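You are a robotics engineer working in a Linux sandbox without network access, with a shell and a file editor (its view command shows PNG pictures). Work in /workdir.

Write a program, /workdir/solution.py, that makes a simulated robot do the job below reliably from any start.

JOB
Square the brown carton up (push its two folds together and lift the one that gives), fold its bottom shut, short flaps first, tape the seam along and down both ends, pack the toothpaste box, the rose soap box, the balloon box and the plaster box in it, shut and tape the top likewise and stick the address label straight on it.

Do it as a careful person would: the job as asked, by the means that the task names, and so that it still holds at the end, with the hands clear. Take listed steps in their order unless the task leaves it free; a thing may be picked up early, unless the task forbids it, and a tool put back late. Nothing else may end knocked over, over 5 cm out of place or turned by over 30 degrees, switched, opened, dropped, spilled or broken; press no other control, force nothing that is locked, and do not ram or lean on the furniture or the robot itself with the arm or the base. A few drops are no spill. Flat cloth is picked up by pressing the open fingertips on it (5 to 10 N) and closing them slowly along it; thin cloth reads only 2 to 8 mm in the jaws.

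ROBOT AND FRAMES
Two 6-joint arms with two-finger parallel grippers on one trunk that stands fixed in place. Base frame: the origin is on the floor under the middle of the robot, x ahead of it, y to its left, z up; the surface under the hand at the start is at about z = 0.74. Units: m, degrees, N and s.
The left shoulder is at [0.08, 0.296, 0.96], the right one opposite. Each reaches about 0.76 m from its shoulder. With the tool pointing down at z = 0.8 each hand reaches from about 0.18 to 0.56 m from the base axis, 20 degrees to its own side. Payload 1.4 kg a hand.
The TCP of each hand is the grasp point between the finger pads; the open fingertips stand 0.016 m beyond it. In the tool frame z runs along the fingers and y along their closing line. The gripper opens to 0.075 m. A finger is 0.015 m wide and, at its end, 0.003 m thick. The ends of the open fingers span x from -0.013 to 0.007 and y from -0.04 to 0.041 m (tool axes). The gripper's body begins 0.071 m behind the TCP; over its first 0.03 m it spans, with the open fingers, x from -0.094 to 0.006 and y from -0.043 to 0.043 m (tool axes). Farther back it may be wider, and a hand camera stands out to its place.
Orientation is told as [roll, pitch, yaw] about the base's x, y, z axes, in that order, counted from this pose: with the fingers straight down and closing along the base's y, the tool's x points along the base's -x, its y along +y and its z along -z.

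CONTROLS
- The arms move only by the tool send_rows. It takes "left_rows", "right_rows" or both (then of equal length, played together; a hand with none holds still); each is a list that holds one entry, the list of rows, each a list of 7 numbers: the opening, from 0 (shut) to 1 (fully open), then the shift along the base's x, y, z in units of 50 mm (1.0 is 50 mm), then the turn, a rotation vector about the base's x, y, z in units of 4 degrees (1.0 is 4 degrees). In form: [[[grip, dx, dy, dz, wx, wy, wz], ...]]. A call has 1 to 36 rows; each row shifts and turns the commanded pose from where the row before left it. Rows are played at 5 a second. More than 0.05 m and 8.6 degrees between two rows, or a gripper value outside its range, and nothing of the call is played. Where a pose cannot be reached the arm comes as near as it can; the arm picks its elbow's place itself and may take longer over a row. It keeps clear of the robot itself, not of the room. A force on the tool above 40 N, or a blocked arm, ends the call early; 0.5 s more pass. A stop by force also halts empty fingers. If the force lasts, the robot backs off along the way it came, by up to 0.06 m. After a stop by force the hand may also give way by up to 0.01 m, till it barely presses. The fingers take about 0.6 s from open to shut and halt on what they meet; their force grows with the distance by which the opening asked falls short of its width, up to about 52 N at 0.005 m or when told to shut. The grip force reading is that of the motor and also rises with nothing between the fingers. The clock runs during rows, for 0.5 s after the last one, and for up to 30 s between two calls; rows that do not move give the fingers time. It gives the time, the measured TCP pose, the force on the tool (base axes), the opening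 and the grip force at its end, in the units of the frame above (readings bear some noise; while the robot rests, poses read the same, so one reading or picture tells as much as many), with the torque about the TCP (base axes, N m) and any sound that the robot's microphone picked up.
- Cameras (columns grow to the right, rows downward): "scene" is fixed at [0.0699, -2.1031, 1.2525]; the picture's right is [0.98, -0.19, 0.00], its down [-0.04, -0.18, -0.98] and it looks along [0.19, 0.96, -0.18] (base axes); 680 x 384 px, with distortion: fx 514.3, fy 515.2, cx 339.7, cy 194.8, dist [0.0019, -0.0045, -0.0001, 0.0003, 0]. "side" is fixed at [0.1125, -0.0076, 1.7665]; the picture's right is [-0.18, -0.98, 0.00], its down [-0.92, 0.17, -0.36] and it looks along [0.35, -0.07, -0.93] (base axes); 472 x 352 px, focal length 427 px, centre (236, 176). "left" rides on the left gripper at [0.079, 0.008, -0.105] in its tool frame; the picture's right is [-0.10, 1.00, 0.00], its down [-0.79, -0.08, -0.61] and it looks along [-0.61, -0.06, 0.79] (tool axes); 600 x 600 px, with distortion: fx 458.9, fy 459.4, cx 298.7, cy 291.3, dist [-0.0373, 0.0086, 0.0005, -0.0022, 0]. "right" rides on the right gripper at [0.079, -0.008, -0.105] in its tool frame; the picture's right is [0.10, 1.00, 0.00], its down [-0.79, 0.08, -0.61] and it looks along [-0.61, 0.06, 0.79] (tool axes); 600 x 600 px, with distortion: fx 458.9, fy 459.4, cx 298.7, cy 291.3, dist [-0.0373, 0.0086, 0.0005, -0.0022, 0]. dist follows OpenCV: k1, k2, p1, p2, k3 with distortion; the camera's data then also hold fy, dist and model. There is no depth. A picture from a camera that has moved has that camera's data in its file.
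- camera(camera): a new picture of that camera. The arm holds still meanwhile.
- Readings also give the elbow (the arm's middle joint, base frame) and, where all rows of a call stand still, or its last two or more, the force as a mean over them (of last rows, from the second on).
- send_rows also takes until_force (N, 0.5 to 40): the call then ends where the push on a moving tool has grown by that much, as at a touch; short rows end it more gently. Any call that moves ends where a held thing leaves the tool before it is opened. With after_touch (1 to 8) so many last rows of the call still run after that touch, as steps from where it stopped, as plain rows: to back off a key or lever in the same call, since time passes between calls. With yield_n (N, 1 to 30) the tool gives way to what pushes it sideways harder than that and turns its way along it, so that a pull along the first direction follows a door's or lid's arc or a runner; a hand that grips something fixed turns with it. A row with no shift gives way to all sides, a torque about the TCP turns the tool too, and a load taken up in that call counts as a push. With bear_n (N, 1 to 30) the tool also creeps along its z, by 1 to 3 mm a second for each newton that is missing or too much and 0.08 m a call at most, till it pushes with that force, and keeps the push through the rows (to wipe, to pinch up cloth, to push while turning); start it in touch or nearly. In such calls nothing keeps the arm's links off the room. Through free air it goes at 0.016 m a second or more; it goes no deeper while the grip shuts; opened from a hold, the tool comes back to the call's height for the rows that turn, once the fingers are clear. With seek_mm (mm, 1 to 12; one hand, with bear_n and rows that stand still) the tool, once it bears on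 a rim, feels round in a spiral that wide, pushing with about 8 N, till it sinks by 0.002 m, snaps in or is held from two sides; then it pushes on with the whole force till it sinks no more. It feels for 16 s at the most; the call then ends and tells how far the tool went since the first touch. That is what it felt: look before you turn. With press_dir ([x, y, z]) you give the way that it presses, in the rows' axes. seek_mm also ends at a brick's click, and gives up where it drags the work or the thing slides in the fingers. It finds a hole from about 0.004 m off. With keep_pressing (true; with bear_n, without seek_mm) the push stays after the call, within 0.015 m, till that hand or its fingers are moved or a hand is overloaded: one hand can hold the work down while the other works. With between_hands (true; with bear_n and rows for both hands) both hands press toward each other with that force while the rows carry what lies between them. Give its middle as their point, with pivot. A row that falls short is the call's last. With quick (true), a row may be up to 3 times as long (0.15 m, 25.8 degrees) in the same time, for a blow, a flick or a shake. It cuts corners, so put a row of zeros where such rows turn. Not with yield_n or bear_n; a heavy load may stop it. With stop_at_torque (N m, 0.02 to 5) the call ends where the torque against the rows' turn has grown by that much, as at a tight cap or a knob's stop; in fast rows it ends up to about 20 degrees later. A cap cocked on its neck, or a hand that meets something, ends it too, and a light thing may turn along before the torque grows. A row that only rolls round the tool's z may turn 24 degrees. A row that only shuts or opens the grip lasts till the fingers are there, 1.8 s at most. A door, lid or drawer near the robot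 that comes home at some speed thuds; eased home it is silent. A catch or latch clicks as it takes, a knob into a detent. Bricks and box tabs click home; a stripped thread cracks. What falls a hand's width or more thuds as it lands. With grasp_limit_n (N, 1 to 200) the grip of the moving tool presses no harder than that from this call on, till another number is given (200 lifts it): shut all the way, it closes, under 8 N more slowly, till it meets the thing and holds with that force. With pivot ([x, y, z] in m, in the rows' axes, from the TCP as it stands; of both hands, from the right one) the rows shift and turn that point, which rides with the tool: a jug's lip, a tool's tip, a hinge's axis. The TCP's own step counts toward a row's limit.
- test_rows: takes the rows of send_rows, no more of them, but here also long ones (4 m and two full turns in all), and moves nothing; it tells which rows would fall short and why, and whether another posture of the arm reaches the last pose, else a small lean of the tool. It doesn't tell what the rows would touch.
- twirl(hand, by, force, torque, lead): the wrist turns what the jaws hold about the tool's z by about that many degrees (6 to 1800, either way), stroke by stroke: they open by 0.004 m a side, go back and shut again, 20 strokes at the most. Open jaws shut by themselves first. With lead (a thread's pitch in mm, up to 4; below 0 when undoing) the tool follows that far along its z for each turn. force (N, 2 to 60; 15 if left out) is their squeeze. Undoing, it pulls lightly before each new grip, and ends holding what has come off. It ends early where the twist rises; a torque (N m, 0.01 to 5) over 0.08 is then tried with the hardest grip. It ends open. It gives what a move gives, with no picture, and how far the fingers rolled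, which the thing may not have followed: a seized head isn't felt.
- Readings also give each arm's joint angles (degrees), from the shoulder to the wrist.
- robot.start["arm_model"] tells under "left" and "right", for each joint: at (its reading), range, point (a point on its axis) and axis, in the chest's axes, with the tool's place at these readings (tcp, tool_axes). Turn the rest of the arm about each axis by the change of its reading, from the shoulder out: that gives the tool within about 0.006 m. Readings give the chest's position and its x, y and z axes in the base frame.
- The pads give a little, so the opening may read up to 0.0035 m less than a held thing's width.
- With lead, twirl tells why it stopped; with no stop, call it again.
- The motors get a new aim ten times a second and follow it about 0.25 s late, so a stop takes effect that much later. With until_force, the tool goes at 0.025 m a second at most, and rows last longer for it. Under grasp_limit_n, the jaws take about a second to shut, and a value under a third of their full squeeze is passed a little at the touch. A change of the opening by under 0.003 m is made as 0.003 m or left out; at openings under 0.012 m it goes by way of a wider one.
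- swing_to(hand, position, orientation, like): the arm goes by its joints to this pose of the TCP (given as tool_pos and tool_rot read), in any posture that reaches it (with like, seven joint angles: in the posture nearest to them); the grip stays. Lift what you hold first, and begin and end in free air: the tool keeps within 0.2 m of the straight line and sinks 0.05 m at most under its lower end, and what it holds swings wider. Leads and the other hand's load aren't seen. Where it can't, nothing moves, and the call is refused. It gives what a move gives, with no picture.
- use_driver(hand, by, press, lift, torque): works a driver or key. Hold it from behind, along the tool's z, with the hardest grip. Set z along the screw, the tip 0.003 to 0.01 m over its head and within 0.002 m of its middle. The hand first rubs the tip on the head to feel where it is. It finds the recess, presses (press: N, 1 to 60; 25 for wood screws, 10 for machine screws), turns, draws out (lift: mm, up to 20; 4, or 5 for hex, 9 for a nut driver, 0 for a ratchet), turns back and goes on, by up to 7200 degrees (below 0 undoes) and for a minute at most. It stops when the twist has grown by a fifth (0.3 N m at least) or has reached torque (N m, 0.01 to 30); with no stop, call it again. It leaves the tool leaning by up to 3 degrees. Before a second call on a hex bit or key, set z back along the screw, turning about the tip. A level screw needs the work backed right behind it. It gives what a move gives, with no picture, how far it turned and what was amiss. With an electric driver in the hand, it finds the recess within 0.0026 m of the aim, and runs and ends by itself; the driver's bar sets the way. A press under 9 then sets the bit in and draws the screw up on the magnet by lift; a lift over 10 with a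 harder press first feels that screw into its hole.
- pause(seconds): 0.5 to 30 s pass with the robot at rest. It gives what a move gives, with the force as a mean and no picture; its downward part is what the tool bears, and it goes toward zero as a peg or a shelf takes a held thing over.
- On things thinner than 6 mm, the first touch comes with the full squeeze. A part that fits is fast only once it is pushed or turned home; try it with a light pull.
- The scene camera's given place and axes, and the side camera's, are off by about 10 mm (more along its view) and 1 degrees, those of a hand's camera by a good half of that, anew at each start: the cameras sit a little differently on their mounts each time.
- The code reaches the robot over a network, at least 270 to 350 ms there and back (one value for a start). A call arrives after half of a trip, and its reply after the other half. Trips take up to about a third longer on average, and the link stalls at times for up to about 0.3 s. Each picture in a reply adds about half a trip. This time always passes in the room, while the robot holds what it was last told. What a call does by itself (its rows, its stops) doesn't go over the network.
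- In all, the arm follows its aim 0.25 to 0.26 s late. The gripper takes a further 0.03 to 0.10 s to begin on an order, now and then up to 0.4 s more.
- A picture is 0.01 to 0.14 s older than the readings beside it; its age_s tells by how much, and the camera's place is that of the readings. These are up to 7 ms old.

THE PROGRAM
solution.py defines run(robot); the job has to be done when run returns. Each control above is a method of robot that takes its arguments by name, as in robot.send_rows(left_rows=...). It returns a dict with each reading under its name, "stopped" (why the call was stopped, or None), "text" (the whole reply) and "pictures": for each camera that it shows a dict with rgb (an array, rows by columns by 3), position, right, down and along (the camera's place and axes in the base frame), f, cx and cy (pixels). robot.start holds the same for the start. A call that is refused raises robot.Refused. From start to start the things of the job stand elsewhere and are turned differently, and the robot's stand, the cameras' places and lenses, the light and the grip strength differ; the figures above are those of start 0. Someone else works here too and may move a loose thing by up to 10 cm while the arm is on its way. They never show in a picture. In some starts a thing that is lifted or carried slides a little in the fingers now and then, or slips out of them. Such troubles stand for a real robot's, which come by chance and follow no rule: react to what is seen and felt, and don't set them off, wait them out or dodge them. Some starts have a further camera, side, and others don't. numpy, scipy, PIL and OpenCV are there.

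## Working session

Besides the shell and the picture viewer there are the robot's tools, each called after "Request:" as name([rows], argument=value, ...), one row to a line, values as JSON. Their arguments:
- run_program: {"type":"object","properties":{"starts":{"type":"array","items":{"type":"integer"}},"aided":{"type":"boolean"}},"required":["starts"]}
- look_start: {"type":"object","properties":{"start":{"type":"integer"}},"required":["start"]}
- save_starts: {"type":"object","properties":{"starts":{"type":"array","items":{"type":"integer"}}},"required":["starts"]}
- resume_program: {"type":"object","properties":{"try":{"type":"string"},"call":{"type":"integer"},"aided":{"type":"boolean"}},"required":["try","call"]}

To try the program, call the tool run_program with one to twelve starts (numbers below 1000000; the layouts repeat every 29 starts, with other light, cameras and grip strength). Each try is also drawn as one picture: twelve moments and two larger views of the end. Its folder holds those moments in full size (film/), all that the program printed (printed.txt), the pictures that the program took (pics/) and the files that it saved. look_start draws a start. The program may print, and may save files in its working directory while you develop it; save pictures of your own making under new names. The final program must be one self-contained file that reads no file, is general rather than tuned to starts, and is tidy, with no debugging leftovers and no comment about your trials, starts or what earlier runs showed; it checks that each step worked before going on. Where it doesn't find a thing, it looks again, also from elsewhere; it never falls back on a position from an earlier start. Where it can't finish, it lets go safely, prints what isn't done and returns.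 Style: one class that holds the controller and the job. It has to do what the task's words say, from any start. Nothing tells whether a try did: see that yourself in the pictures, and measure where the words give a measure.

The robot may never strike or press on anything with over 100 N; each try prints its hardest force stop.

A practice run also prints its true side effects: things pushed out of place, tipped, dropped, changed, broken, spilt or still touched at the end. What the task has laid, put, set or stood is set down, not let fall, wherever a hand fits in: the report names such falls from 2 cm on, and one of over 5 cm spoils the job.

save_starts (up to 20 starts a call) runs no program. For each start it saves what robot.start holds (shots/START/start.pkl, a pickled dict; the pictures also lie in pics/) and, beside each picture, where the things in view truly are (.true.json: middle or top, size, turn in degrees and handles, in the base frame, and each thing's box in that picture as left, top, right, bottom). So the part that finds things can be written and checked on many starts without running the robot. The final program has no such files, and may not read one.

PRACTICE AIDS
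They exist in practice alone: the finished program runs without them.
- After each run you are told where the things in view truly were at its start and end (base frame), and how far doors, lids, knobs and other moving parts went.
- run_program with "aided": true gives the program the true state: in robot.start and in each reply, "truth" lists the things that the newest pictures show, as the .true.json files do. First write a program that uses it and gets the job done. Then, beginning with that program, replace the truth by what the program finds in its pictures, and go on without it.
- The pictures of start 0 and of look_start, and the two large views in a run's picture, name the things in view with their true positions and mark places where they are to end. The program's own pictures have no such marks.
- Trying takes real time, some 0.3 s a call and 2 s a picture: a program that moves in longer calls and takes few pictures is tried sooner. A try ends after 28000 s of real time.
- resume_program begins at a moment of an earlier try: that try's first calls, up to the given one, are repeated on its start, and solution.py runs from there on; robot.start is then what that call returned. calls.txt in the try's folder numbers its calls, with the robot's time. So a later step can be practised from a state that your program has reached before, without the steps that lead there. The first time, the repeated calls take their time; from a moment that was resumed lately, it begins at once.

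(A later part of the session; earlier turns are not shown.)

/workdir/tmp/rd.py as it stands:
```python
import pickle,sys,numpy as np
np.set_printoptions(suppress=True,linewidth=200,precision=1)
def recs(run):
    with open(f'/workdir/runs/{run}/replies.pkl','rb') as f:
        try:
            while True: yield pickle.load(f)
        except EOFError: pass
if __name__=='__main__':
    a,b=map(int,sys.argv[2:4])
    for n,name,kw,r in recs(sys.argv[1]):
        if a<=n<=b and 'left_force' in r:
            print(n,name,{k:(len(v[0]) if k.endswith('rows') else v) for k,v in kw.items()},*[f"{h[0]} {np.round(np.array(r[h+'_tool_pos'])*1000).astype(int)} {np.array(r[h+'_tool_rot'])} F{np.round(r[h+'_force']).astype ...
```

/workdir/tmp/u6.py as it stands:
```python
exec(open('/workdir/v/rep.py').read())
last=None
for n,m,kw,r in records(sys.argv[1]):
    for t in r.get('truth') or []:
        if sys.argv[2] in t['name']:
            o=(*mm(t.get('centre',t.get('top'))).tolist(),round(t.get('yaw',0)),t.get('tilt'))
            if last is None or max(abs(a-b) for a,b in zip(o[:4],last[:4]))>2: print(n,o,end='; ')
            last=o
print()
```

```bash
cd /workdir && cat src/p6.py
```

```text
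    # ---------------------------------------------------------------- shutting and taping

    def fold_flaps(self):
        """Folds the upper flaps in. The right hand bridges both short ones till the far flap leans over them."""
        self.see_carton()
        if self.carton.upper[2] < 30:
            self.shift(self.bench, seen=True)
        K, leaning = self.carton_frame(), self.carton.upper[0]

        def short(h, angle, push=4, lean=None, lift=0.0):
            tip, _, normal = self.flap(2 - HANDS[h], angle, np.interp(angle, (-25, 0, 90), (0.065, 0.06, 0.052)), 0.005)
            out, lean = HANDS[h] * Y, lean or np.interp(angle, (0, 60, 90, 135), (45, 42, 36, 28))
            T = tip_at(tip + (0.03, 0, lift), 0.3 * X - sin(lean) * out - cos(lean) * Z, x=out)
            return self.pushing(h, K, T, -normal * np.interp(angle, (-5, 10), (0, push)))

        def bridge(y, z):
            return K @ pose((-0.008, y, 0.049 + z)) @ turn(Y, -10) @ tip_at((0, 0, 0), sin(37) * Y - cos(37) * Z, x=Y)

        def pinch(angle, push=0, back=0.0):
            tip, along, _ = self.flap(0, angle, 0.055)
            T = tip_at(tip + 0.086 * Y, -cos(62) * along - sin(62) * Y, x=Y) @ pose(-back * Z)
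            return self.pushing('left', K, T, -push * (Z + 0.3 * X))

        def near(angle, push=None, y=0.04, lift=0.0):
            radius = np.interp(angle, (50, 90), (0.07, 0.055))
            tip, _, normal = self.flap(2, angle, radius, 0.004)
            push = np.interp(angle, (-5, 10, 90), (0, 0.3, 0.42)) / radius if push is None else push
            return self.pushing('right', K, tip_at(tip + (0, y, lift), 0.3 * X + sin(33) * Y - cos(33) * Z, x=Y), -push * normal)

        def far(angle, roll, width, push=7.5, back=0, radius=0.06, y=0.086):
            (tip, _, normal), (_, up, side) = self.flap(0, angle, radius, 0.003), self.flap(0, roll, 0)
            T = tip_at(tip + y * Y - width / 2 * side, -cos(58) * up - sin(58) * Y, x=Y)
            return self.pushing('left', K, T, -push * normal - back * X), width / JAW

        def fold_three():
            self.bring(**{h: (short(h, -25, lift=0.06), 0) for h in HANDS})
            self.confirm('carton', *HANDS)
            self.move(**{h: [short(h, a) for a in (-20, 0, 20, 40, 60, 80, 92)] for h in HANDS}, speed=0.012, spin=5)
            for h in ('right', 'left'):
                self.go(h, [short(h, a) for a in (105, 118, 130)], speed=0.005, until_force=12)
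            self.wait(5)
            self.note('at', 'shorts', 'flap')
            self.move([short('left', 108, 2), short('left', 102, 2, 50)],
                      [short('right', *at) for at in ((102, 2), (95, 1), (75, 0), (45, 0))]
                      + [pose(K[:3, :3] @ (0, -0.03, 0.07)) @ short('right', 45, 0)], speed=0.012)
            self.carton.upper[1::2] = 102, 78
            self.travel('right', bridge(-0.04, 0.13))
            self.move(right=[bridge(0.03, 0.09), bridge(0.046, 0.06)])
            self.move(right=[bridge(0.046, 0.03), bridge(0.052, -0.012)], speed=0.01)
            self.note('at', 'bridge', 'flap')
            self.move([pose(K[:3, :3] @ (0, y, z)) @ short('left', 95, 0, 50) for y, z in ((0, 0.004), (0.025, 0.02), (0.08, 0.065))]
                      + [(pinch(leaning, back=0.07), 0.65), pinch(leaning)], speed=0.02)
            if not self.grip('left', 0.0035, 20):
                raise RuntimeError('the far flap was missed')
            self.move([pinch(max(a, leaning), push) for a, push in ((0, 6), (15, 8), (32, 7), (47, 7))], speed=0.008, spin=4)
            self.note('at', 'lean', 'flap')
            self.move(right=[bridge(0.035, 0.02), bridge(-0.03, 0.115), near(-22, y=0, lift=0.05), near(-22), near(-3)], speed=0.02)
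            self.move([far(49, 42, 0.012), far(53, 20, 0.025), far(58, 5, 0.032)], near(5), speed=0.008, spin=4)
            self.move(3 * [far(58, 5, 0.032, back=1)] + [far(58, 5, 0.032)], [near(a) for a in (20, 35, 50, 65, 78)] + [near(90, 10)],
                      speed=0.008)

        if self.carton.upper[2] < 30:
            fold_three()
            self.move(right=near(90, 24), speed=0.008)
        else:
            behind = lambda angle, push=0, y=0.06: far(angle, 0, 0, push, radius=0.07, y=y)
            self.bring(left=behind(leaning - 25, y=0.16), right=(near(30, y=0, lift=0.05), 0))
            self.confirm('carton', *HANDS)
            self.move(right=[near(35), near(55), near(78), near(90, 24)], speed=0.01)
            self.move([behind(leaning - 25), *(behind(a, 6) for a in np.linspace(leaning, 62, 4))], speed=0.01)
            self.move(far(62, 0, 0.03))
        self.note('at', 'near', 'flap')
        self.move([far(68, 0, 0.045, radius=0.068), far(80, 0, 0.056, radius=0.066), far(90, 0, 0.056, 16)], speed=0.008, spin=4)
        self.note('at', 'far', 'flap')
        tips = [self.over_top(self.fingertip(h)) for h in HANDS]
        shut = tips[0][0] < 0.016 and max(tip[2] for tip in tips) < 0.012
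        self.move(right=[near(90, 0), near(90, 0, 0.02, 0.02), near(90, 0, -0.08, 0.08)])
        self.move([self.straddle(0.1, 0.02, lean=55), self.straddle(0.1, 0.09, lean=45)], speed=0.015)
        self.carton.upper[:] = 53 if shut else 25, 87, 53, 87
        self.see_carton()
        if self.carton.upper[::2].min() < 38:
            raise RuntimeError('the flaps do not shut')

    def over_top(self, point):
        """Where a point lies, counted from the middle of the shut carton's top."""
        return apply(inverse(self.carton_frame()), point) - TOP * Z

    @staticmethod
    def astride(y, z, lean, toward):
        """A hand over the seam, in the carton's frame, leaning toward a bearing."""
        back = level(toward)
        return tip_at((0, y, TOP + z), -cos(lean) * Z - sin(lean) * back, x=back)

    def straddle(self, y, z, push=0, lean=40, swing=0, roll=0, width=0.07):
        """The left hand's goal with one open finger on each long flap."""
        T = self.astride(y, z, lean, 90 + swing) @ turn(Z, roll)
        return self.pushing('left', self.carton_frame(), T, -push * Z), width / JAW

    def gun_hand(self, y, z, pitch, push=0 * Z, trim=0 * Z):
        """The right hand's aim for the gun's roller to be over or beside the seam, with the gun pitched back from upright."""
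        seat = self.held['right'].pose
        gun = aimed(trim + (0, y, TOP + z), -X, x=-sin(pitch) * Y - cos(pitch) * Z) @ pose(-ROLLER)
        return self.pushing('right', self.carton_frame(), gun @ inverse(seat), push, apply(seat, ROLLER))

    def sight_gun(self, points, **angles):
        """Finds the carton and the gun in one picture of these points on the carton, so that the errors of the arms cancel."""
        band = block(pose((0.094, -0.045, 0.029)) @ turn(Z, -10), (0.118, 0.02, 0.05))
        (_, roll), handle, _ = self.parts('tape gun', np.eye(4))
        tape, views = [('orange', np.array([band, *roll])), handle], []
        for _ in range(4):
            views.append(self.look('left', apply(self.carton_frame(), points + TOP * Z), views, **angles))
            self.check_hold('right')
            bare = without(views[-1], self.solid('tape gun', self.tool('right') @ self.held['right'].pose))
            agreeing, T, _ = self.refine([bare], 'carton', self.places['carton'], self.carton)
            if agreeing and close_to(T, self.places['carton'], 0.03, 6) and self.gauge('right', views[-1], tape):
                self.places['carton'] = T
                return
        raise RuntimeError('the carton is not to be seen at the tape gun')

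    def cross_arms(self):
        """Chooses the gun's pitch on the left wall and the left hand's hold on the top that keep the arms apart."""
        def arm(h, aims, opening, blocks):
            true = np.vstack([self.bulk(h, self.reachable(h, T), opening)[10:] for T in aims])
            read = np.vstack([self.body(h, self.joints(h, self.bases[h] @ self.command(h, T)), opening) for T in aims])
            return SimpleNamespace(room=min(0.035, 0.015 + self.margin(h, *aims) / 400, 0.025 + clearance(true, blocks)),
                                   true=true, read=moved(inverse(self.bases[h]), read))

        def room(pair):
            gun, hold = guns[pair[0]], holds[pair[1]]
            return min(gun.room, hold.room, gap(gun.true, hold.true) + 0.005, gap(gun.read, hold.read))
        guns = {pitch: arm('right', [self.gun_hand(0.15, -0.012, pitch), self.gun_hand(WALL, -0.017, pitch, -7 * Y),
                                     self.gun_hand(WALL, -0.06, pitch - 10, -7 * Y)], 0, self.obstacles('carton')[2:])
                for pitch in (78, 82, 86, 91, 96)}
        holds = {(y, *way): arm('left', [self.straddle(y, z, push, *way)[0] for z, push in ((0.04, 0), (0, 25))], 0.5, self.solid('carton'))
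                 for y, *way in grid((0, -0.02, 0.025), (33, 40, 48), (30, 45, 60), (0, 15, 30, -20))}
        best = max(itertools.product(guns, holds), key=room)
        self.note('cross', best, room(best))
        return best

    def lay_strip(self):
        """Lays tape up the right wall, along the seam and down the left wall."""
        trim = np.zeros(3)

        def roll(*legs, push=0 * Z, speed=0.007, bearing_on=None):
            self.move(right=[self.gun_hand(*leg, push * (k or len(legs) == 1), trim) for k, leg in enumerate(legs)], speed=speed, spin=5)
            self.check_hold('right')
            miss = self.over_top(apply(self.tool('right') @ self.held['right'].pose, ROLLER)) - (0, *legs[-1][:2])
            trim[0] -= 0.7 * miss[0]
            if bearing_on:
                trim[bearing_on] = np.clip(miss[bearing_on], -0.025, 0.025)
            self.note('roll', legs[-1], miss)
            if length(miss) > 0.04:
                raise RuntimeError('the roller has left the seam')
            return miss

        self.travel('right', self.gun_hand(-0.19, 0.04, -3))
        self.sight_gun(np.vstack([grid((-0.09, 0, 0.09), (-0.12, -0.06, 0), [0]), grid([0], (-0.28, -0.2), (0.05, 0.12, 0.19))]),
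                       slope=(25, 55), toward=(-115, -65))
        self.travel('left', *self.straddle(-0.03, 0.09))
        self.move([self.straddle(-0.03, 0.05, width=JAW)])
        self.move([self.straddle(-0.03, z, push, width=width) for z, push, width in
                   ((0.035, 6, JAW), (0.028, 8, 0.066), (0.02, 10, 0.06), (0.01, 12, 0.056), (0, 15, 0.055), (0, 22, 0.055), (0, 22, 0.07))], speed=0.008)
        self.note('at', 'astride', 'flap')
        if self.verbose: self.peek('left')
        if self.over_top(self.fingertip('left'))[2] > 0.012:
            raise RuntimeError('the flaps do not lie flat')
        self.carton.upper[:] = 90
        pitch, (y, *way) = self.cross_arms()
        roll((-0.17, 0.02, -3), (-0.16, -0.05, -3), speed=0.02)
        roll(*2 * [(-WALL, -0.05, -3)], push=7 * Y, bearing_on=1)
        roll((-WALL, -0.006, -3), push=7 * Y)
        trim[1] -= min(0, roll((-0.14, -0.004, -3), (-0.13, 0.03, 0), (-0.112, 0.028, 3))[1] - 0.004)
        roll((-0.112, 0.028, 3))
        roll(*2 * [(-0.112, 0.012, 3)], push=-8 * Z, bearing_on=2)
        roll((-0.07, 0.012, 3), push=Y - 9 * Z)
        roll((-0.07, 0.012, 3), push=-15 * Z)
        self.move([self.straddle(-0.03, 0), self.straddle(0.02, 0.03), self.straddle(0.2, 0.06, lean=50)], speed=0.02)
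        self.retire('left')
        for along, back, push in ((-0.035, 20, 14), (0, 40, 10), (0.045, 55, 8), (0.09, 68, 8)):
            roll((along, 0.012, back), push=Y - push * Z, bearing_on=2)
        self.move(right=self.gun_hand(0.145, 0.012, 68, Y - 7 * Z, trim), speed=0.007)
        roll((0.15, -0.012, pitch))
        self.sight_gun(grid((-0.09, 0, 0.09), (0.05, 0.12, 0.28), (0, 0.07)), slope=(50, 90))
        self.travel('left', *self.straddle(y, 0.04, 0, *way, 0.038))
        self.move([self.straddle(y, z, push, *way, 0.038) for z, push in ((0.02, 0), (0, 5), (0, 25))], speed=0.012)
        trim[1:] = 0
        for depth in (0.017, 0.023, 0.029):
            for along in (0.148, 0.142):
                trim[1:] -= 0.7 * roll((along, -depth, pitch))[1:]
            if roll(*2 * [(WALL, -depth, pitch)], push=-7 * Y)[2] < 0.012:
                break
            roll((0.16, -depth, pitch))
        trim[2] -= 0.7 * roll((WALL, -0.036, pitch - 4), push=-7 * Y)[2]
        roll((WALL, -0.06, pitch - 10), push=-7 * Y)
        roll((0.16, -0.05, pitch - 10))
        self.move([self.straddle(y, z, 0, *way, 0.038) for z in (0, 0.04)])
        self.retire('left')
        roll((0.19, 0, 60), (0.19, 0.1, 45), speed=0.03)

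    def tape_shows(self, h, depth):
        """Whether a hand sees tape, orange or glaring, on its half of the seam and this far down its end of the carton."""
        K, side = self.carton_frame(), HANDS[h]
        line = [(0, side * y, TOP) for y in np.arange(0.01, 0.12, 0.02)] + [(0, side * 0.1235, TOP - z) for z in (0.016, 0.034, depth)]
        points = apply(K, np.array(line)[:, None] + np.outer((-0.012, -0.008, 0.008, 0.012, -0.05, -0.042, 0.042, 0.05), X))
        taped, views = False, []
        for _ in range(2):
            views.append(view := self.look(h, points[:, 4:].reshape(-1, 3), views, (35, 55), bearing(-side * K[:, 1]) + np.array([-40, 40])))
            colours = np.log(sample(view.rgb, project(view, apply(inverse(view.camera), points))) + 4)
            contrast = np.median(colours[:, :4] - colours[:, 4:], 1)
            taped |= np.maximum(contrast @ (2, 0, -1), length(contrast)) > 0.25
            self.note('tape', h, np.maximum(contrast @ (2, 0, -1), length(contrast)))
            if taped.all():
                return True
        return False

    def tape_seam(self):
        for strips in range(3):
            self.carry_gun(self.parking)
            self.see_carton()
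            if self.carton.upper.min() > 80 and all(self.tape_shows(h, 0.054 if strips == 1 else 0.034) for h in HANDS):
                return
            if strips < 2:
                if self.carton.upper[::2].min() < 38:
                    self.fold_flaps()
                self.shift(self.taping, 0.02, 4.5, seen=True)
                self.take('tape gun', lambda: self.grips('tape gun', ['right'])[1])
                self.lay_strip()
                self.put('right', self.parking)
        raise RuntimeError('the tape does not take')
```

```bash
cd /workdir && python3 tmp/u6.py 090_start11 "blue tape gun" | cut -c1-160 | tail -15; python3 tmp/rd.py 090_start11 183 192 | cut -c1-200; cat tmp/u17.py; grep -n "Trying\|STOP" runs/090_start*/log.txt | cut -c1-200
```

```text
7 (600, -321, 769, 8, 0); 55 (602, -321, 827, 8, 0); 56 (415, -493, 827, 41, 0); 57 (415, -494, 804, 41, 0); 58 (415, -494, 769, 41, 0); 187 (418, -493, 828, 41
184 send_rows {'right_rows': 1} l [ 328  428 1062] [  3.5 -46.5  21.5] F[1 0 0] w74 r [ 385 -555  807] [   5.1   -0.3 -138.8] F[-2  2  2] w48 
185 send_rows {'right_rows': 10, 'until_force': 10} l [ 328  428 1062] [  3.5 -46.5  21.5] F[0 1 0] w74 r [ 384 -555  768] [   5.1   -0.3 -138.9] F[-1  1  0] w48 
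186 send_rows {'right_rows': 2, 'grasp_limit_n': 200} l [ 328  428 1062] [  3.5 -46.5  21.5] F[0 0 1] w74 r [ 384 -555  767] [   5.1   -0.6 -138.8] F[-1  0  0] w22 
187 send_rows {'right_rows': 4} l [ 328  428 1062] [  3.5 -46.5  21.5] F[0 0 0] w74 r [ 386 -552  827] [   5.2    0.2 -138.6] F[ 0 -1 -5] w22 
188 send_rows {'right_rows': 31} l [ 328  428 1062] [  3.5 -46.5  21.5] F[ 0  1 -1] w74 r [ 466 -332 1212] [ 176.8  -79.5 -174.9] F[ 0 -1 -1] w0 stopped in row 31 (right hand)
191 pause {'seconds': 1} l [ 328  428 1062] [  3.5 -46.5  21.5] F[-1  1  0] w74 r [ 466 -332 1211] [ 176.5  -79.7 -174.6] F[ 0 -1  0] w0 
192 send_rows {'left_rows': 2} l [ 328  428 1062] [  3.5 -46.5  21.5] F[0 1 0] w74 r [ 466 -332 1211] [ 176.5  -79.7 -174.6] F[0 0 0] w0 
exec(open('/workdir/v/rep.py').read())
import os
import re
for d in sorted(glob.glob('runs/08[0179]_start*')+glob.glob('runs/09*_start*')):
    if not os.path.exists(d+'/state.pkl'): continue
    R=records(d[5:]); S=states(d[5:]); o=[]
    for j,(n,k,kw,r) in enumerate(R):
        if r.get('stopped') and 'left the tool' in r['stopped']:
            st=[x for x in S if x[1]<n][-1][0]; held=[v for v in st['held'].values() if v]
            if not held: continue
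            nm=TN.get(held[0].name,held[0].name); t=next((t for x in R[j+1:] for t in x[3].get('truth') or [] if t['name']==nm),None)
            if t and held[0].origin is not None: o.append(f"{held[0].name[:4]}@{st['stage']} d{length(np.array(t['centre'][:2])-held[0].origin[:2,3])*1000:.0f} z{t['centre'][2]*1000:.0f} t{t.get('tilt')}")
    if o: print(d[5:],*o,sep=' | ')
runs/090_start11/log.txt:69:   STOP #188 stopped in row 31 (right hand): the held thing left the tool; the commanded pose is now the measured one
runs/090_start11/log.txt:70:Trying to tape the bottom: stopped in row 31 (right hand): the held thing left the tool; the commanded pose is now the measured one.
runs/090_start11/log.txt:86:Trying to find the tape gun: the tape gun is not to be seen.
runs/090_start11/log.txt:101:Trying to tape the bottom: the tape gun is not to be seen.
runs/090_start11/log.txt:117:Trying to find the tape gun: the tape gun is not to be seen.
runs/090_start11/log.txt:132:Trying to tape the bottom: there is no way to set the tape gun aside.
runs/090_start11/log.txt:150:   STOP #299 stopped in row 24 (right hand): the force on the tool passed its limit at 40 N (the readings are from after the stop); t
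runs/090_start11/log.txt:151:Trying to tape the bottom: stopped in row 24 (right hand): the force on the tool passed its limit at 40 N (the readings are from after the stop); the commanded pose is now
runs/090_start15/log.txt:212:Trying to tape the top: the roller has left the seam.
runs/090_start16/log.txt:97:   STOP #266 stopped in row 9 (right hand): the held thing left the tool; the commanded pose is now the measured one
runs/090_start16/log.txt:98:Trying to tape the bottom: stopped in row 9 (right hand): the held thing left the tool; the commanded pose is now the measured one.
runs/090_start16/log.txt:103:Trying to tape the bottom: there is no way to set the tape gun aside.
runs/090_start16/log.txt:106:Trying to tape the bottom: there is no way to set the tape gun aside.
runs/090_start16/log.txt:109:Trying to tape the bottom: there is no way to set the tape gun aside.
runs/090_start17/log.txt:195:Trying to tape the top: the tape gun cannot be gripped.
runs/090_start18/log.txt:196:Trying to tape the top: the tape gun cannot be gripped.
runs/090_start36/log.txt:218:Trying to tape the top: the roller has left the seam.
runs/090_start39/log.txt:199:Trying to tape the top: the tape gun cannot be gripped.
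runs/090_start9/log.txt:211:Trying to tape the top: the tape gun cannot be gripped.
runs/090_start9/log.txt:251:Trying to tape the top: the roller has left the seam.
```

```bash
cd /workdir && cat src/p4.py
```

```text
    # ---------------------------------------------------------------- taking and putting

    def grips(self, name, hands=('right', 'left'), tilts=(0,)):
        """The ways (hand, its pose in the thing's frame, opening) to take a box across its width or the gun by its handle."""
        form = self.forms[name]
        if name in BOXES:
            tip, width = max(0.007, form[2] - 0.019) * Z, form[1] + 0.022
            holds = grid(sorted(range(-30, 46, 5), key=abs), (0, -0.018, 0.018), (0, 180))
        else:
            tip, width = (-0.052, HANDLE[1] * cos(form), 0.006), 0.049
            holds = ((30, 0, 180), (0, 0, 0), (45, 0, 180), (15, 0, 0), (-15, 0, 0), (27, 0, 0))
        return [(h, pose(tip + abs(tilt) / 2500 * Z) @ turn(Z, way) @ turn(X, tilt, 0.015 * Z) @ pose(off * X) @ turn(Y, lean)
                 @ tip_at((0, 0, 0), -Z, x=X), min(1.0, width / JAW + abs(tilt) / 80))
                for tilt in tilts for lean, off, way in holds for h in hands]

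    def pick_ease(self, name, grip, T=None):
        """How well a thing can be taken with a grip, where it is or at T; a grip that has failed there counts for less."""
        h, H, opening = grip
        T = (self.places[name] if T is None else T) @ H
        failures = sum(close_to(T, other, 0.012, 18) for other in self.misses)
        return min(0.012, self.ease(h, [T, raised(T, 0.05)], self.obstacles(name), opening)) - 0.006 * failures

    def take(self, name, plan, squeeze=None):
        """Grips a thing in the way that plan() gives and lifts it. Returns the hand."""
        width, force, weight = (self.forms[name][1], 9, 0.5) if name in BOXES else (0.022, 200, 4.7)
        for _ in range(6):
            h, H, opening = plan()
            expected = self.places[name]
            self.bring(**{h: (raised(expected @ H, 0.06), opening)})
            view = self.snap(h)
            if not (name in BOXES and self.spot([view], name) or self.still_there([view], name)):
                self.find(name, h, self.other(h))
            elif close_to(expected, self.places[name], 0.012, 8):
                T, balls = self.places[name] @ H, balls_at(spots(self.solid(name, np.eye(4)), 0.03, 0.9), 0.004)
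                self.go(h, raised(T, 0.04))
                if self.feel(h, T, 10) < 0.008 and self.grip(h, width, squeeze or force):
                    seat = inverse(self.tool(h)) @ self.places.pop(name)
                    self.held[h] = SimpleNamespace(name=name, pose=turn(X, -wrap(bearing(seat[1:3, 1]), 180)) @ seat,
                                                   width=self.width(h), weight=weight, balls=balls, origin=T @ inverse(H))
                    self.go(h, raised(T, 0.06), speed=0.015)
                    self.check_hold(h)
                    return h
                self.misses.append(T)
                self.set_jaws(h, opening)
                self.go(h, raised(T, 0.06))
        raise RuntimeError(f'the {name} cannot be gripped')

    def holds(self, h):
        return self.held[h] is not None and self.width(h) > 0.6 * self.held[h].width

    def check_hold(self, h):
        if not self.holds(h):
            raise RuntimeError(f'the {self.held[h].name} has slipped out')

    def put(self, h, T, above=0.06):
        """Sets what a hand holds down at T, coming straight from above, and lets go of it."""
        held = self.held[h]
        goal = T @ inverse(held.pose)
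        self.bring(**{h: (raised(goal, above), 0)})
        self.check_hold(h)
        way = [raised(goal, z) for z in np.linspace(above, 0.035, 4)]
        self.go(h, way[1:], speed=0.015)
        trim = pose(step(self.tool(h), way[-1])[0] * (0.7, 0.7, 1))
        self.feel(h, trim @ raised(goal, -0.002), 5)
        self.places[held.name], self.held[h] = T, None
        self.set_jaws(h, min(1.0, (held.width + 0.011) / JAW))
        self.go(h, way[::-1], speed=0.02)

    def stow(self, name, wanted, reserved=NOWHERE):
        """Sets a thing down outside the reserved room, where it is easily taken again with one of the wanted grips."""
        chosen = SimpleNamespace()

        def plan():
            start, picks = self.places[name], []
            for h in HANDS:
                rated = [(min(0.008, self.pick_ease(name, grip)), grip) for grip in self.grips(name, [h], (0, -20, 20))]
                picks += [pick for pick in sorted(rated, key=lambda entry: -entry[0])[:4] if pick[0] > -0.02]
            places = grid(np.arange(0.25, 0.7, 0.025), np.arange(-0.625, 0.65, 0.025), range(0, 360, 30))
            places = sorted(((0.3 * min(room, 0.03) - 0.006 * length(T[:3, 3] - start[:3, 3]), T) for room, T in
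                             self.free_places(name, places, reserved, self.obstacles(name)) if room > 0.008), key=lambda e: -e[0])
            reaches = lambda T, grips: any(self.margin(h, T @ H) > 3 for h, H, _ in grips)
            places = (entry for entry in places if reaches(entry[1], wanted) and reaches(entry[1], (grip for _, grip in picks)))
            rated = []
            for worth, T in itertools.islice(places, 300):
                worth += max(self.pick_ease(name, grip, T) for grip in wanted)
                rated += [(worth + 2 * ease + self.pick_ease(name, grip, T), grip, T) for ease, grip in picks]
            if not rated:
                raise RuntimeError(f'there is no way to set the {name} aside')
            _, grip, chosen.place = max(rated, key=lambda entry: entry[0])
            return grip
        self.put(self.take(name, plan), chosen.place)

    def carry_gun(self, goal):
        """Brings the gun to a place unless it lies there, by way of another one where no grip suits both ends."""
        name, stowed = 'tape gun', False
        ease = lambda grip: min(0.008, self.pick_ease(name, grip), self.pick_ease(name, grip, goal))
        plan = lambda: max(self.grips(name), key=ease)
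        for tries in range(6):
            start = self.find(name, 'right', 'left')
            if self.forms[name]:
                self.turn_gun_over()
            elif close_to(start, goal, 0.02 + 0.003 * tries, 10 + tries):
                return
            elif stowed or ease(plan()) > -0.004:
                self.put(self.take(name, plan), goal)
            else:
                self.stow(name, sorted(self.grips(name), key=lambda grip: -self.pick_ease(name, grip, goal))[:2])
                stowed = True
        raise RuntimeError('the tape gun cannot be put in its place')

    def turn_gun_over(self):
        """Lifts the gun by its handle's end, so lightly that it swings in the fingers, and lays it down on its other side."""
        name, end, nose = 'tape gun', HANDLE - 0.047 * X, np.array([0.155, 0, 0.01])
        hand = lambda way, lean: turn(Y, lean) @ turn(Z, way) @ DOWN
        grips = [(h, pose((end[0], -end[1], 0.02)) @ hand(way, lean), 0.65) for lean in (0, 20, -20) for way in (0, 180) for h in HANDS]
        plan = lambda: max(grips, key=lambda grip: min(0.005, self.pick_ease(name, grip)))
        if self.pick_ease(name, plan()) < 0:
            self.stow(name, grips[:4])
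        h = self.take(name, plan, 16)
        held, upright = self.held[h], aimed(self.aim[h][:3, 3], -Z, x=self.aim[h][:3, 0])
        inward = unit((SHOULDERS[h] - upright[:3, 3]) * (1, 1, 0))
        top = max((pose(0.23 * Z + back * inward) @ upright @ turn(Y, lean) for back, lean in grid((0, 0.05, 0.1), (0, 15, -15, 30, -30))),
                  key=lambda T: min(2, self.margin(h, T)))
        self.go(h, [raised(self.aim[h], 0.06), top], speed=0.015)
        self.set_jaws(h, 0, grasp_limit_n=200)
        self.check_hold(h)
        held.pose = inverse(top) @ pose(top[:3, 3], held.origin[:3, :3]) @ turn(Z, 180) @ turn(Y, 102) @ pose(-end)
        held.balls = balls_at(spots(self.solid(name, np.eye(4), 0), 0.03, 0.9), 0.02)
        blocks, way, rated = self.obstacles(), 180 * (held.origin[:3, 0] @ upright[:3, 0] < 0), []
        for steep, lean in grid((68, 52), (0, -25)):
            ends = turn(Y, steep) @ inverse(held.pose), hand(way, lean)
            arc = np.array([pose(apply(turn(Y, steep * (1 - k), nose), end), blend(*ends, k)[:3, :3]) for k in np.linspace(0, 1, 6)])
            places = [place for place in grid(np.arange(0.3, 0.66, 0.04), HANDS[h] * np.arange(0, 0.61, 0.04), range(0, 360, 20))
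                      if self.margin(h, *(on_table(*place) @ arc[::5])) > 0]
            rated += [(min(room, 0.02, 0.01 + self.ease(h, T @ arc, blocks, 0.6)), T, arc)
                      for room, T in self.free_places(name, places, NOWHERE, blocks) if room > 0.005]
        if not rated:
            raise RuntimeError('there is no room to turn the tape gun over')
        _, place, arc = max(rated, key=lambda entry: entry[0])
        held.origin = place
        self.travel(h, raised(place @ arc[0], 0.04))
        self.feel(h, raised(place @ arc[0], -0.02), 4)
        self.set_jaws(h, 0, grasp_limit_n=12)
        self.note('at', 'on its nose', 'gun')
        self.go(h, list(place @ arc[1:]), speed=0.012)
        self.places[name], self.forms[name], self.held[h] = place, 0, None
        self.set_jaws(h, 0.65)
        self.go(h, raised(self.aim[h], 0.08))
        self.fallen.add(name)

    # ---------------------------------------------------------------- making room

    def choose_places(self):
        """Chooses where the carton is to lie for squaring, and where to stand for each later step."""
        near, fixed = self.table.near, self.obstacles('carton', 'tape gun', *BOXES)
        self.gun_home, self.bench = self.places['tape gun'], on_table(max(0.455, near + 0.105), -0.11, -2)
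        self.taping = on_table(self.bench[0, 3] + 0.005, -0.12, 5)
        self.packing = on_table(max(0.4, near + 0.075), -0.03, 0)

        def for_squaring(T):
            hands = self.squaring_hands(T)
            return min(0.02, clearance(balls_at(spots(self.solid('carton', T), 0.05), 0), fixed),
                       *(self.ease(h, poses, fixed, 0) for h, poses in hands.items())) - 0.05 * abs(T[0, 3] - 0.45) - 0.02 * abs(T[1, 3] + 0.05)
        self.squaring = max((on_table(x, y, 0) for x, y in grid(max(0.41, near + 0.09) + np.arange(0, 0.05, 0.02),
                                                                np.arange(-0.15, 0, 0.02))), key=for_squaring)
        self.landing = max((self.packing @ on_table(*place) @ pose(-TABLE * Z) for place in
                            grid((0, 0.02, 0.04), (0, -0.03, -0.06), (0, 5, 10, 15, 20))),
                           key=lambda T: min(0.015, *(self.ease(h, poses, fixed, 1) for h, poses in self.landing_hands(T).items()))
                           - 0.0001 * bearing(T[:, 0]) - 0.02 * length(T[:3, 3] - self.packing[:3, 3]))
        shut = SimpleNamespace(lying=False, shear=0, upper=np.full(4, 90), lower=np.full(4, 90))
        gun = np.vstack([balls_at(spots(self.solid('tape gun'), 0.03), 0),
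                         self.body('right', self.reachable('right', self.gun_home @ self.grips('tape gun')[0][1]), 0.65)])
        self.finishing = max((pose((x, y, 0)) @ self.taping for y, x in grid((0, 0.04, 0.08, 0.12), (0, -0.03))),
                             key=lambda T: min(0.035, clearance(gun, self.parts('carton', T, shut)[0][1])))

    def reserved(self):
        """Balls that fill the room which the carton and the hands will need close to the table."""
        flat = [blend(self.places['carton'], self.squaring, k) for k in (0, 0.5, 1)]
        floors = [block(T, (0.27, 0.41, 0.002)) for T in flat] + [block(self.squaring, (0.27, 0.26, 0.002), -0.05 * Y)]
        floors += [block(T, (0.2, 0.27, 0.002)) for T in (self.bench, self.taping, self.packing, self.landing, self.finishing)]
        arms = [self.body(h, self.reachable(h, T), 0.9 * (k == 1 and h == 'left'))
                for k, hands in enumerate((self.squaring_hands(self.squaring), self.landing_hands(self.landing)))
                for h, poses in hands.items() for T in poses]
        balls = np.vstack([balls_at(spots(floors, 0.03) + 0.01 * Z, 0), *arms])
        return balls[balls[:, 2] - balls[:, 3] < TABLE + 0.09]

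    def support(self, points):
        """How far the points stay from the table's edges."""
        table = self.table
        return min((points[:, 0] - table.near).min(), (points[:, 1] - table.right).min(), (table.left - points[:, 1]).min())

    def free_places(self, name, places, balls, blocks):
        """The places for a thing, with the room that it has there, best first."""
        shape = self.solid(name, np.eye(4), None if name in BOXES else 0)
        points = spots(shape, 0.04)
        feet = points[points[:, 0] > -0.01] if name == 'tape gun' else 0.8 * points
        for T in (on_table(*place) for place in places):
            room = self.support(apply(T, feet)) + 0.005
            if room > 0 and (room := min(room, clearance(balls, T @ shape))) > 0:
                yield min(room, clearance(balls_at(apply(T, points), 0), blocks)), T

    def choose_parking(self):
        """Chooses a place for the gun that is out of the way, and where it can be taken both for carrying and for taping."""
        fixed, grips = self.obstacles('carton', 'tape gun', *BOXES), [H for _, H, _ in self.grips('tape gun', ['right'])[:2]]
        places = [place for place in grid(np.arange(0.3, 0.66, 0.02), np.arange(-0.62, -0.3, 0.02), range(40, 111, 10))
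                  if self.margin('right', *(raised(on_table(*place) @ H, z) for H in grips for z in (0, 0.05))) > 3]
        rated = [(min(room, 0.03, 1.5 * self.ease('right', [T @ H for H in grips], fixed, 0.65)), T)
                 for room, T in self.free_places('tape gun', places, self.reserved(), fixed)]
        if not rated:
            raise RuntimeError('there is no room to lay the tape gun aside')
        self.parking = max(rated, key=lambda entry: entry[0])[1]

    def make_room(self):
        """Moves the gun and any box that is in the way of the work aside."""
        if self.parking is None:
            self.choose_places()
            self.choose_parking()
        hands = [self.body(h, self.reachable(h, self.parking @ H), opening) for h, H, opening in self.grips('tape gun', ['right'])[:2]]
        reserved = np.vstack([self.reserved(), *hands, balls_at(spots(self.solid('tape gun', self.parking, 0), 0.03), 0.005)])
        for name in BOXES:
            if clearance(reserved, self.solid(name)) < 0.01:
                self.stow(name, self.grips(name, ['right' if SEATS[name][1] > 0 else 'left'])[:2], reserved)
        self.carry_gun(self.parking)
```

```bash
cd /workdir && cat src/p2.py
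```

```text
class Packer:
    def __init__(self, robot):
        self.robot, self.reading = robot, robot.start
        self.random = np.random.default_rng(0)
        self.errors, self.offsets = np.zeros(34), {h: np.zeros(6) for h in HANDS}
        self.bases, self.mounts = {h: np.eye(4) for h in HANDS}, {h: np.eye(4) for h in HANDS}
        self.held = {h: None for h in HANDS}
        self.opening = {h: min(1.0, self.width(h) / JAW) for h in HANDS}
        self.aim, self.sent, self.lens, self.casts = {}, {}, {}, {h: [] for h in HANDS}
        self.places, self.fallen, self.misses = {}, set(), []
        # A box's form is its length, width and height as it lies, and the gun's is its roll about its handle.
        self.forms = {'carton': SimpleNamespace(lying=True, shear=87.7, upper=np.zeros(4), lower=np.zeros(4)),
                      'tape gun': 0, 'label': None, **{name: size for name, (_, size) in BOXES.items()}}
        self.table = SimpleNamespace(near=0.15, far=0.8, right=-0.75, left=0.75)
        self.furniture = [block(pose((0, 0, 0.8)), (0.3, 0.8, 0.18)), block(pose((0, 0, 1.2)), (0.16, 0.12, 0.8))]
        self.gun_home = self.parking = None
        self.squaring = self.bench = self.taping = self.landing = self.packing = self.finishing = None
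        self.packed = {}
        for h in HANDS:
            self.rebase(h)

    # ---------------------------------------------------------------- kinematics

    def joints(self, h, T):
        """The joint angles for a tool pose; the elbow's is less than 14 where the pose is too far away."""
        T = inverse(self.bases[h]) @ T
        side, x, z = HANDS[h], T[:3, 0], T[:3, 2]
        wrist = T[:3, 3] - 0.1664 * z - 0.044 * x - SHOULDERS[h]
        out = level(bearing(wrist))
        pitch = wrap(bearing((z[2], z @ out)) - 90) + 90
        r, up = wrist @ out - 0.02 - 0.074 * sin(pitch), wrist[2] - 0.074 * cos(pitch)
        stretch = (r * r + up * up - 0.264 ** 2 - 0.2522 ** 2) / (2 * 0.264 * 0.2522)
        bend = np.degrees(np.arccos(np.clip(stretch, -1, 1)))
        shoulder = bearing((up, r)) - bearing((0.264 + 0.2522 * cos(bend), 0.2522 * sin(bend)))
        x0 = cos(pitch) * out - sin(pitch) * Z
        return np.array([-side * bearing(out), shoulder, bend + 13.76 - 50 * max(0, stretch - 1), pitch - shoulder - bend - 13.76,
                         90 + side * np.degrees(np.arcsin(np.clip(z @ cross(Z, out), -1, 1))),
                         -side * bearing((x @ x0, z @ cross(x0, x)))])

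    @staticmethod
    def nominal(h, q):
        """Tool pose, points on the six joint axes and those axes, for joint angles q, as the robot reckons them."""
        side, out = HANDS[h], level(-HANDS[h] * q[0])
        across, link = cross(Z, out), lambda a: sin(a) * out + cos(a) * Z
        shoulder = SHOULDERS[h] + 0.02 * out
        elbow = shoulder + 0.264 * link(q[1])
        forearm = elbow + 0.2522 * link(q[1] + q[2] - 13.76)
        ahead, x0 = link(q[1] + q[2] + q[3]), link(q[1] + q[2] + q[3] + 90)
        wrist = forearm + 0.074 * ahead
        z = sin(q[4]) * ahead - side * cos(q[4]) * across
        x = cos(q[5]) * x0 - side * sin(q[5]) * cross(z, x0)
        return (pose(wrist + 0.1664 * z + 0.044 * x, np.column_stack([x, cross(z, x), z])),
                np.array([SHOULDERS[h], shoulder, elbow, forearm, wrist, wrist]),
                np.array([-side * Z, across, across, across, -side * x0, -side * z]))

    def chain(self, h, q):
        """The same for the arm as it is truly mounted."""
        (T, points, axes), B = self.nominal(h, q), self.bases[h]
        return B @ T, apply(B, points), axes @ B[:3, :3].T

    def limits(self, h):
        low, high = JOINT_RANGE.T + self.offsets[h]
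        return np.maximum(low, (-999, -999, 26, -999, -999, -999)), high

    def margin(self, h, *poses):
        """The least distance of any joint from its limits in these poses; negative where one is out of reach."""
        (low, high), q = self.limits(h), np.array([self.joints(h, T) for T in poses])
        return min((q - low).min(), (high - q).min())

    def reachable(self, h, T):
        """The joint angles for T, or for the nearest pose that the arm can take; the place counts most."""
        q, (low, high) = self.joints(h, T), self.limits(h)
        if min((q - low).min(), (high - q).min()) >= 1.5:
            return q

        def miss(angles):
            shift, spin = step(self.chain(h, angles)[0], T)
            return np.r_[1500 * shift, spin]
        return least_squares(miss, np.clip(q, low + 1.6, high - 1.6), bounds=(low + 1.5, high - 1.5), max_nfev=25).x

    def weights(self, h, q):
        """The torques that the arm's own weight and that of its load put on the joints."""
        T, points, axes = self.chain(h, q)
        torque = lambda at, weight: cross(axes, at - points)[:, 2] * -weight
        own = torque(apply(T, (-0.035, 0, -0.11)), 7.8)
        for k, weight in ((1, 14.7), (2, 9.8), (3, 3.9)):
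            own += torque((points[k] + points[k + 1]) / 2, weight) * (np.arange(6) <= k)
        held = self.held[h]
        return own, torque(apply(T @ held.pose, (0.02, 0, 0)), held.weight) if held else np.zeros(6)

    def motors(self, h):
        return np.delete(self.reading[h + '_joint angles'], 2)

    def tool(self, h):
        """Where the tool truly is: the motors' readings, corrected for their offsets and for the sag of the links."""
        q = self.motors(h) + self.offsets[h]
        return self.chain(h, q + LINK_SAG * sum(self.weights(h, q)))[0]

    def command(self, h, T):
        """The pose to ask of the robot for the tool to come to rest at T."""
        q = self.reachable(h, T)
        own, load = self.weights(h, q)
        q = q - self.offsets[h] - LINK_SAG * (own + load) - np.degrees(load / MOTOR_STIFFNESS)
        return self.nominal(h, np.clip(q, *(JOINT_RANGE + (0.5, -0.5)).T))[0]

    def pushing(self, h, K, T, force=(0, 0, 0), at=TIP * Z):
        """The aim under which the soft arm rests at T while it pushes with this force, both given in the frame K."""
        q = self.reachable(h, K @ T)
        T, points, axes = self.chain(h, q)
        torques = cross(axes, apply(T, at) - points) @ K[:3, :3] @ force
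        return self.chain(h, q + np.degrees(torques / MOTOR_STIFFNESS))[0]

    def body(self, h, q, opening=None):
        """Balls (x, y, z, radius) that fill the fingers (the first ten), the hand, the arm and the camera (the last five)."""
        finger = FINGER_BALLS + (0, JAW / 2 * (self.opening[h] if opening is None else opening), 0, 0)
        T, (_, shoulder, elbow, forearm, wrist, _), axes = self.chain(h, q)
        return np.vstack([moved(T, np.stack([finger, finger * (1, -1, 1, 1)], 1).reshape(-1, 4)), moved(T, PALM_BALLS),
                          balls_at([wrist + 0.06 * HANDS[h] * axes[4]], 0.036),
                          moved(aimed(elbow, cross(forearm - elbow, axes[1]), y=axes[1]), FOREARM_BALLS),
                          balls_at(np.linspace(shoulder, elbow, 6)[1:-1], 0.042), moved(T, CAMERA_BALLS)])

    def bulk(self, h, q=None, opening=None):
        """The balls of an arm and of what it holds, by default as it stands."""
        q = self.joints(h, self.tool(h)) if q is None else q
        balls, held = self.body(h, q, opening), self.held[h]
        return np.vstack([balls, moved(self.chain(h, q)[0] @ held.pose, held.balls)]) if held else balls

    @staticmethod
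    def elbow_room(h, balls):
        """How much nearer a hand may come to its own upper arm and shoulder."""
        arm = np.vstack([balls[33:37], balls_at([SHOULDERS[h], SHOULDERS[h] - 0.05 * Z], 0.05)])
        return gap(np.vstack([balls[:23], balls[37:]]), arm) - 0.018

    # ---------------------------------------------------------------- motion

    @staticmethod
    def other(h):
        return 'left' if h == 'right' else 'right'

    def fingertip(self, h):
        return apply(self.tool(h), TIP * Z)

    def force(self, h):
        return np.array(self.reading[h + '_force'])

    def width(self, h):
        return self.reading[h + '_gripper_width']

    def rebase(self, h):
        """Takes the place where a free hand has come to rest for its aim."""
        self.aim[h] = self.tool(h)
        self.sent[h] = self.command(h, self.aim[h])

    def play(self, paths, **options):
        """Sends lists of (aim, opening), one list a hand. Returns False where they end at a touch that was asked for."""
        sent, rows = {h: self.sent[h] for h in paths}, []
        for goals in zip(*paths.values()):
            ends = {h: self.command(h, T) for h, (T, _) in zip(paths, goals)}
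            steps = {h: step(sent[h], ends[h]) for h in paths}
            n = int(max(max(length(shift) / 0.049, length(spin) / 8.5) for shift, spin in steps.values())) + 1
            rows += n * [{h: [float(v) for v in (opening, *(steps[h][0] / n / 0.05), *(steps[h][1] / n / 4))]
                          for h, (_, opening) in zip(paths, goals)}]
            sent = ends
        for first in range(0, len(rows), 36):
            self.reading = self.robot.send_rows(**{h + '_rows': [[row[h] for row in rows[first:first + 36]]] for h in paths},
                                                **options)
            stopped = self.reading['stopped']
            if stopped or 'out of reach' in self.reading['text']:
                for h in HANDS if stopped else paths:
                    self.aim[h], self.sent[h] = self.tool(h), self.nominal(h, self.motors(h))[0]
                self.opening.update({h: rows[first][h][0] for h in paths})
                if stopped and 'as much as was asked' in stopped:
                    return False
                raise RuntimeError(stopped or 'an arm cannot get there')
        for h, path in paths.items():
            (self.aim[h], self.opening[h]), self.sent[h] = path[-1], sent[h]
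        return True

    def move(self, left=None, right=None, speed=0.03, spin=7, **options):
        """Moves along straight lines, by at most `speed` and `spin` a row.

        A hand's goal is a pose, a (pose, opening), or a list of such, which the hands pass together.
        """
        goals = {h: g if isinstance(g, list) else [g] for h, g in zip(HANDS, (left, right)) if g is not None}
        paths = {h: [(self.aim[h], self.opening[h])] for h in goals}
        for i in range(max(map(len, goals.values()))):
            leg = {}
            for h, way in goals.items():
                goal, (start, opening) = way[min(i, len(way) - 1)], paths[h][-1]
                leg[h] = (start, *goal) if isinstance(goal, tuple) else (start, goal, opening)
            n = int(max(length(d) / limit for A, B, _ in leg.values() for d, limit in zip(step(A, B), (speed, spin))) + 0.999) or 1
            for h, (A, B, opening) in leg.items():
                paths[h] += [(blend(A, B, k / n), opening) for k in range(1, n + 1)]
        return self.play({h: path[1:] for h, path in paths.items()}, **options)

    def go(self, h, goal, **options):
        return self.move(**{h: goal}, **options)

    def wait(self, seconds):
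        self.reading = self.robot.pause(seconds=seconds)

    def set_jaws(self, h, opening, **options):
        self.play({h: [(self.aim[h], opening)] * 2}, **options)

    def grip(self, h, width, force):
        """Shuts the jaws. Returns whether there is something of about this width between them."""
        self.set_jaws(h, 0, grasp_limit_n=force)
        return max(0.45 * width, 0.85 * width - 0.003) < self.width(h) < max(1.05 * width + 0.004, 0.015)

    def feel(self, h, T, force):
        """Moves toward T till something stops the hand. Returns how far from T that is."""
        for _ in range(5):
            before = self.fingertip(h)
            if self.go(h, T, speed=0.004, until_force=force) or length(self.fingertip(h) - before) < 0.002:
                break
        return length(step(self.tool(h), T)[0])

    def roominess(self, h, blocks, opening=None):
        """A function of an arm's joint angles: its distances from the blocks, the other arm, the table, itself and the trunk."""
        others = self.bulk(self.other(h))

        def room(q):
            balls = self.bulk(h, q, opening)
            return np.array([clearance(balls, blocks), gap(balls, others) - 0.015, (balls[:, 2] - balls[:, 3]).min() - TABLE,
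                             2 * self.elbow_room(h, balls), balls[21, 0] - 0.11])
        return room

    def route(self, h, start, goal, room, slack):
        """Joint angles that lead from start to goal through free air, or None. Near its ends the way may be tighter."""
        ends, (low, high) = [(q, room(q) - slack) for q in (start, goal)], self.limits(h)
        span = lambda a, b: length((a - b) * (1, 1, 0.8, 0.5, 0.5, 0.25))
        free = lambda q: (room(q) >= np.min([had + 0.001 * span(q, end) for end, had in ends], 0, initial=0.025)).all()
        clear = lambda a, b: all(map(free, self.random.permutation(np.linspace(a, b, int(span(a, b) / 2) + 3)[1:-1])))
        if clear(start, goal):
            return [start, goal]
        trees, found = ([[start]], [[goal]]), []
        for attempt in range(900):
            q = start + (goal - start) * self.random.uniform(-0.1, 1.1) + self.random.normal(0, 8 + attempt / 12, 6)
            q = np.clip(q, low + 4, high - 4)
            if free(q):
                ways = [next((way + [q] for way in sorted(tree, key=lambda way: span(way[-1], q))[:3] if clear(way[-1], q)), None)
                        for tree in trees]
                if all(ways):
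                    found.append(ways[0] + ways[1][-2::-1])
                for tree, way in zip(trees, ways):
                    tree += [way] if way else []
            if found and attempt + 20 * len(found) > 70:
                return min(found, key=lambda way: sum(map(span, way, way[1:])))

    def travel(self, h, T, opening=None, blocks=None):
        """Takes a hand to a pose round whatever is in its way."""
        opening = self.opening[h] if opening is None else opening
        blocks = self.obstacles() if blocks is None else blocks
        start, goal = self.reachable(h, self.aim[h]), self.reachable(h, T)
        room = self.roominess(h, blocks, max(opening, self.opening[h]))
        way = self.route(h, start, goal, room, 0.002) or self.route(h, start, goal, room, 0.014)
        if way is None:
            raise RuntimeError(f'no free way for the {h} hand')
        path, pace = [], 0.7 if self.held[h] else 1
        for a, b in zip(way, way[1:]):
            poses = [self.chain(h, q)[0] for q in np.linspace(a, b, 11)]
            n = max(length(d) / limit for A, B in zip(poses, poses[1:]) for d, limit in zip(step(A, B), (0.0044, 0.8)))
            path += [(self.chain(h, q)[0], opening) for q in [*np.linspace(a, b, int(n / pace) + 2)[1:], b]]
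        self.play({h: path})

    def retire(self, *hands):
        for h in hands:
            if not close_to(self.aim[h], self.chain(h, REST)[0], 0.02, 5):
                self.travel(h, self.chain(h, REST)[0])

    def bring(self, **goals):
        """Takes hands to their (pose, opening) while neither is at work; one that has no goal, or is in the way, retires first."""
        for h, (T, opening) in goals.items():
            if len(goals) == 1 or gap(self.bulk(h, self.reachable(h, T), opening), self.bulk(self.other(h))) < 0.05:
                self.retire(self.other(h))
        for h, (T, opening) in goals.items():
            self.travel(h, T, opening)

    def ease(self, h, poses, blocks, opening=None):
        """How well an arm can take these poses: its least room, or its joints' least margin at a millimetre a degree."""
        least = self.margin(h, *poses) / 1000
        for T in poses:
            if least > -0.03:
                balls = self.body(h, self.joints(h, T), opening)
                least = min(least, clearance(balls, blocks), (balls[4:, 2] - balls[4:, 3]).min() - TABLE, self.elbow_room(h, balls))
        return least
```

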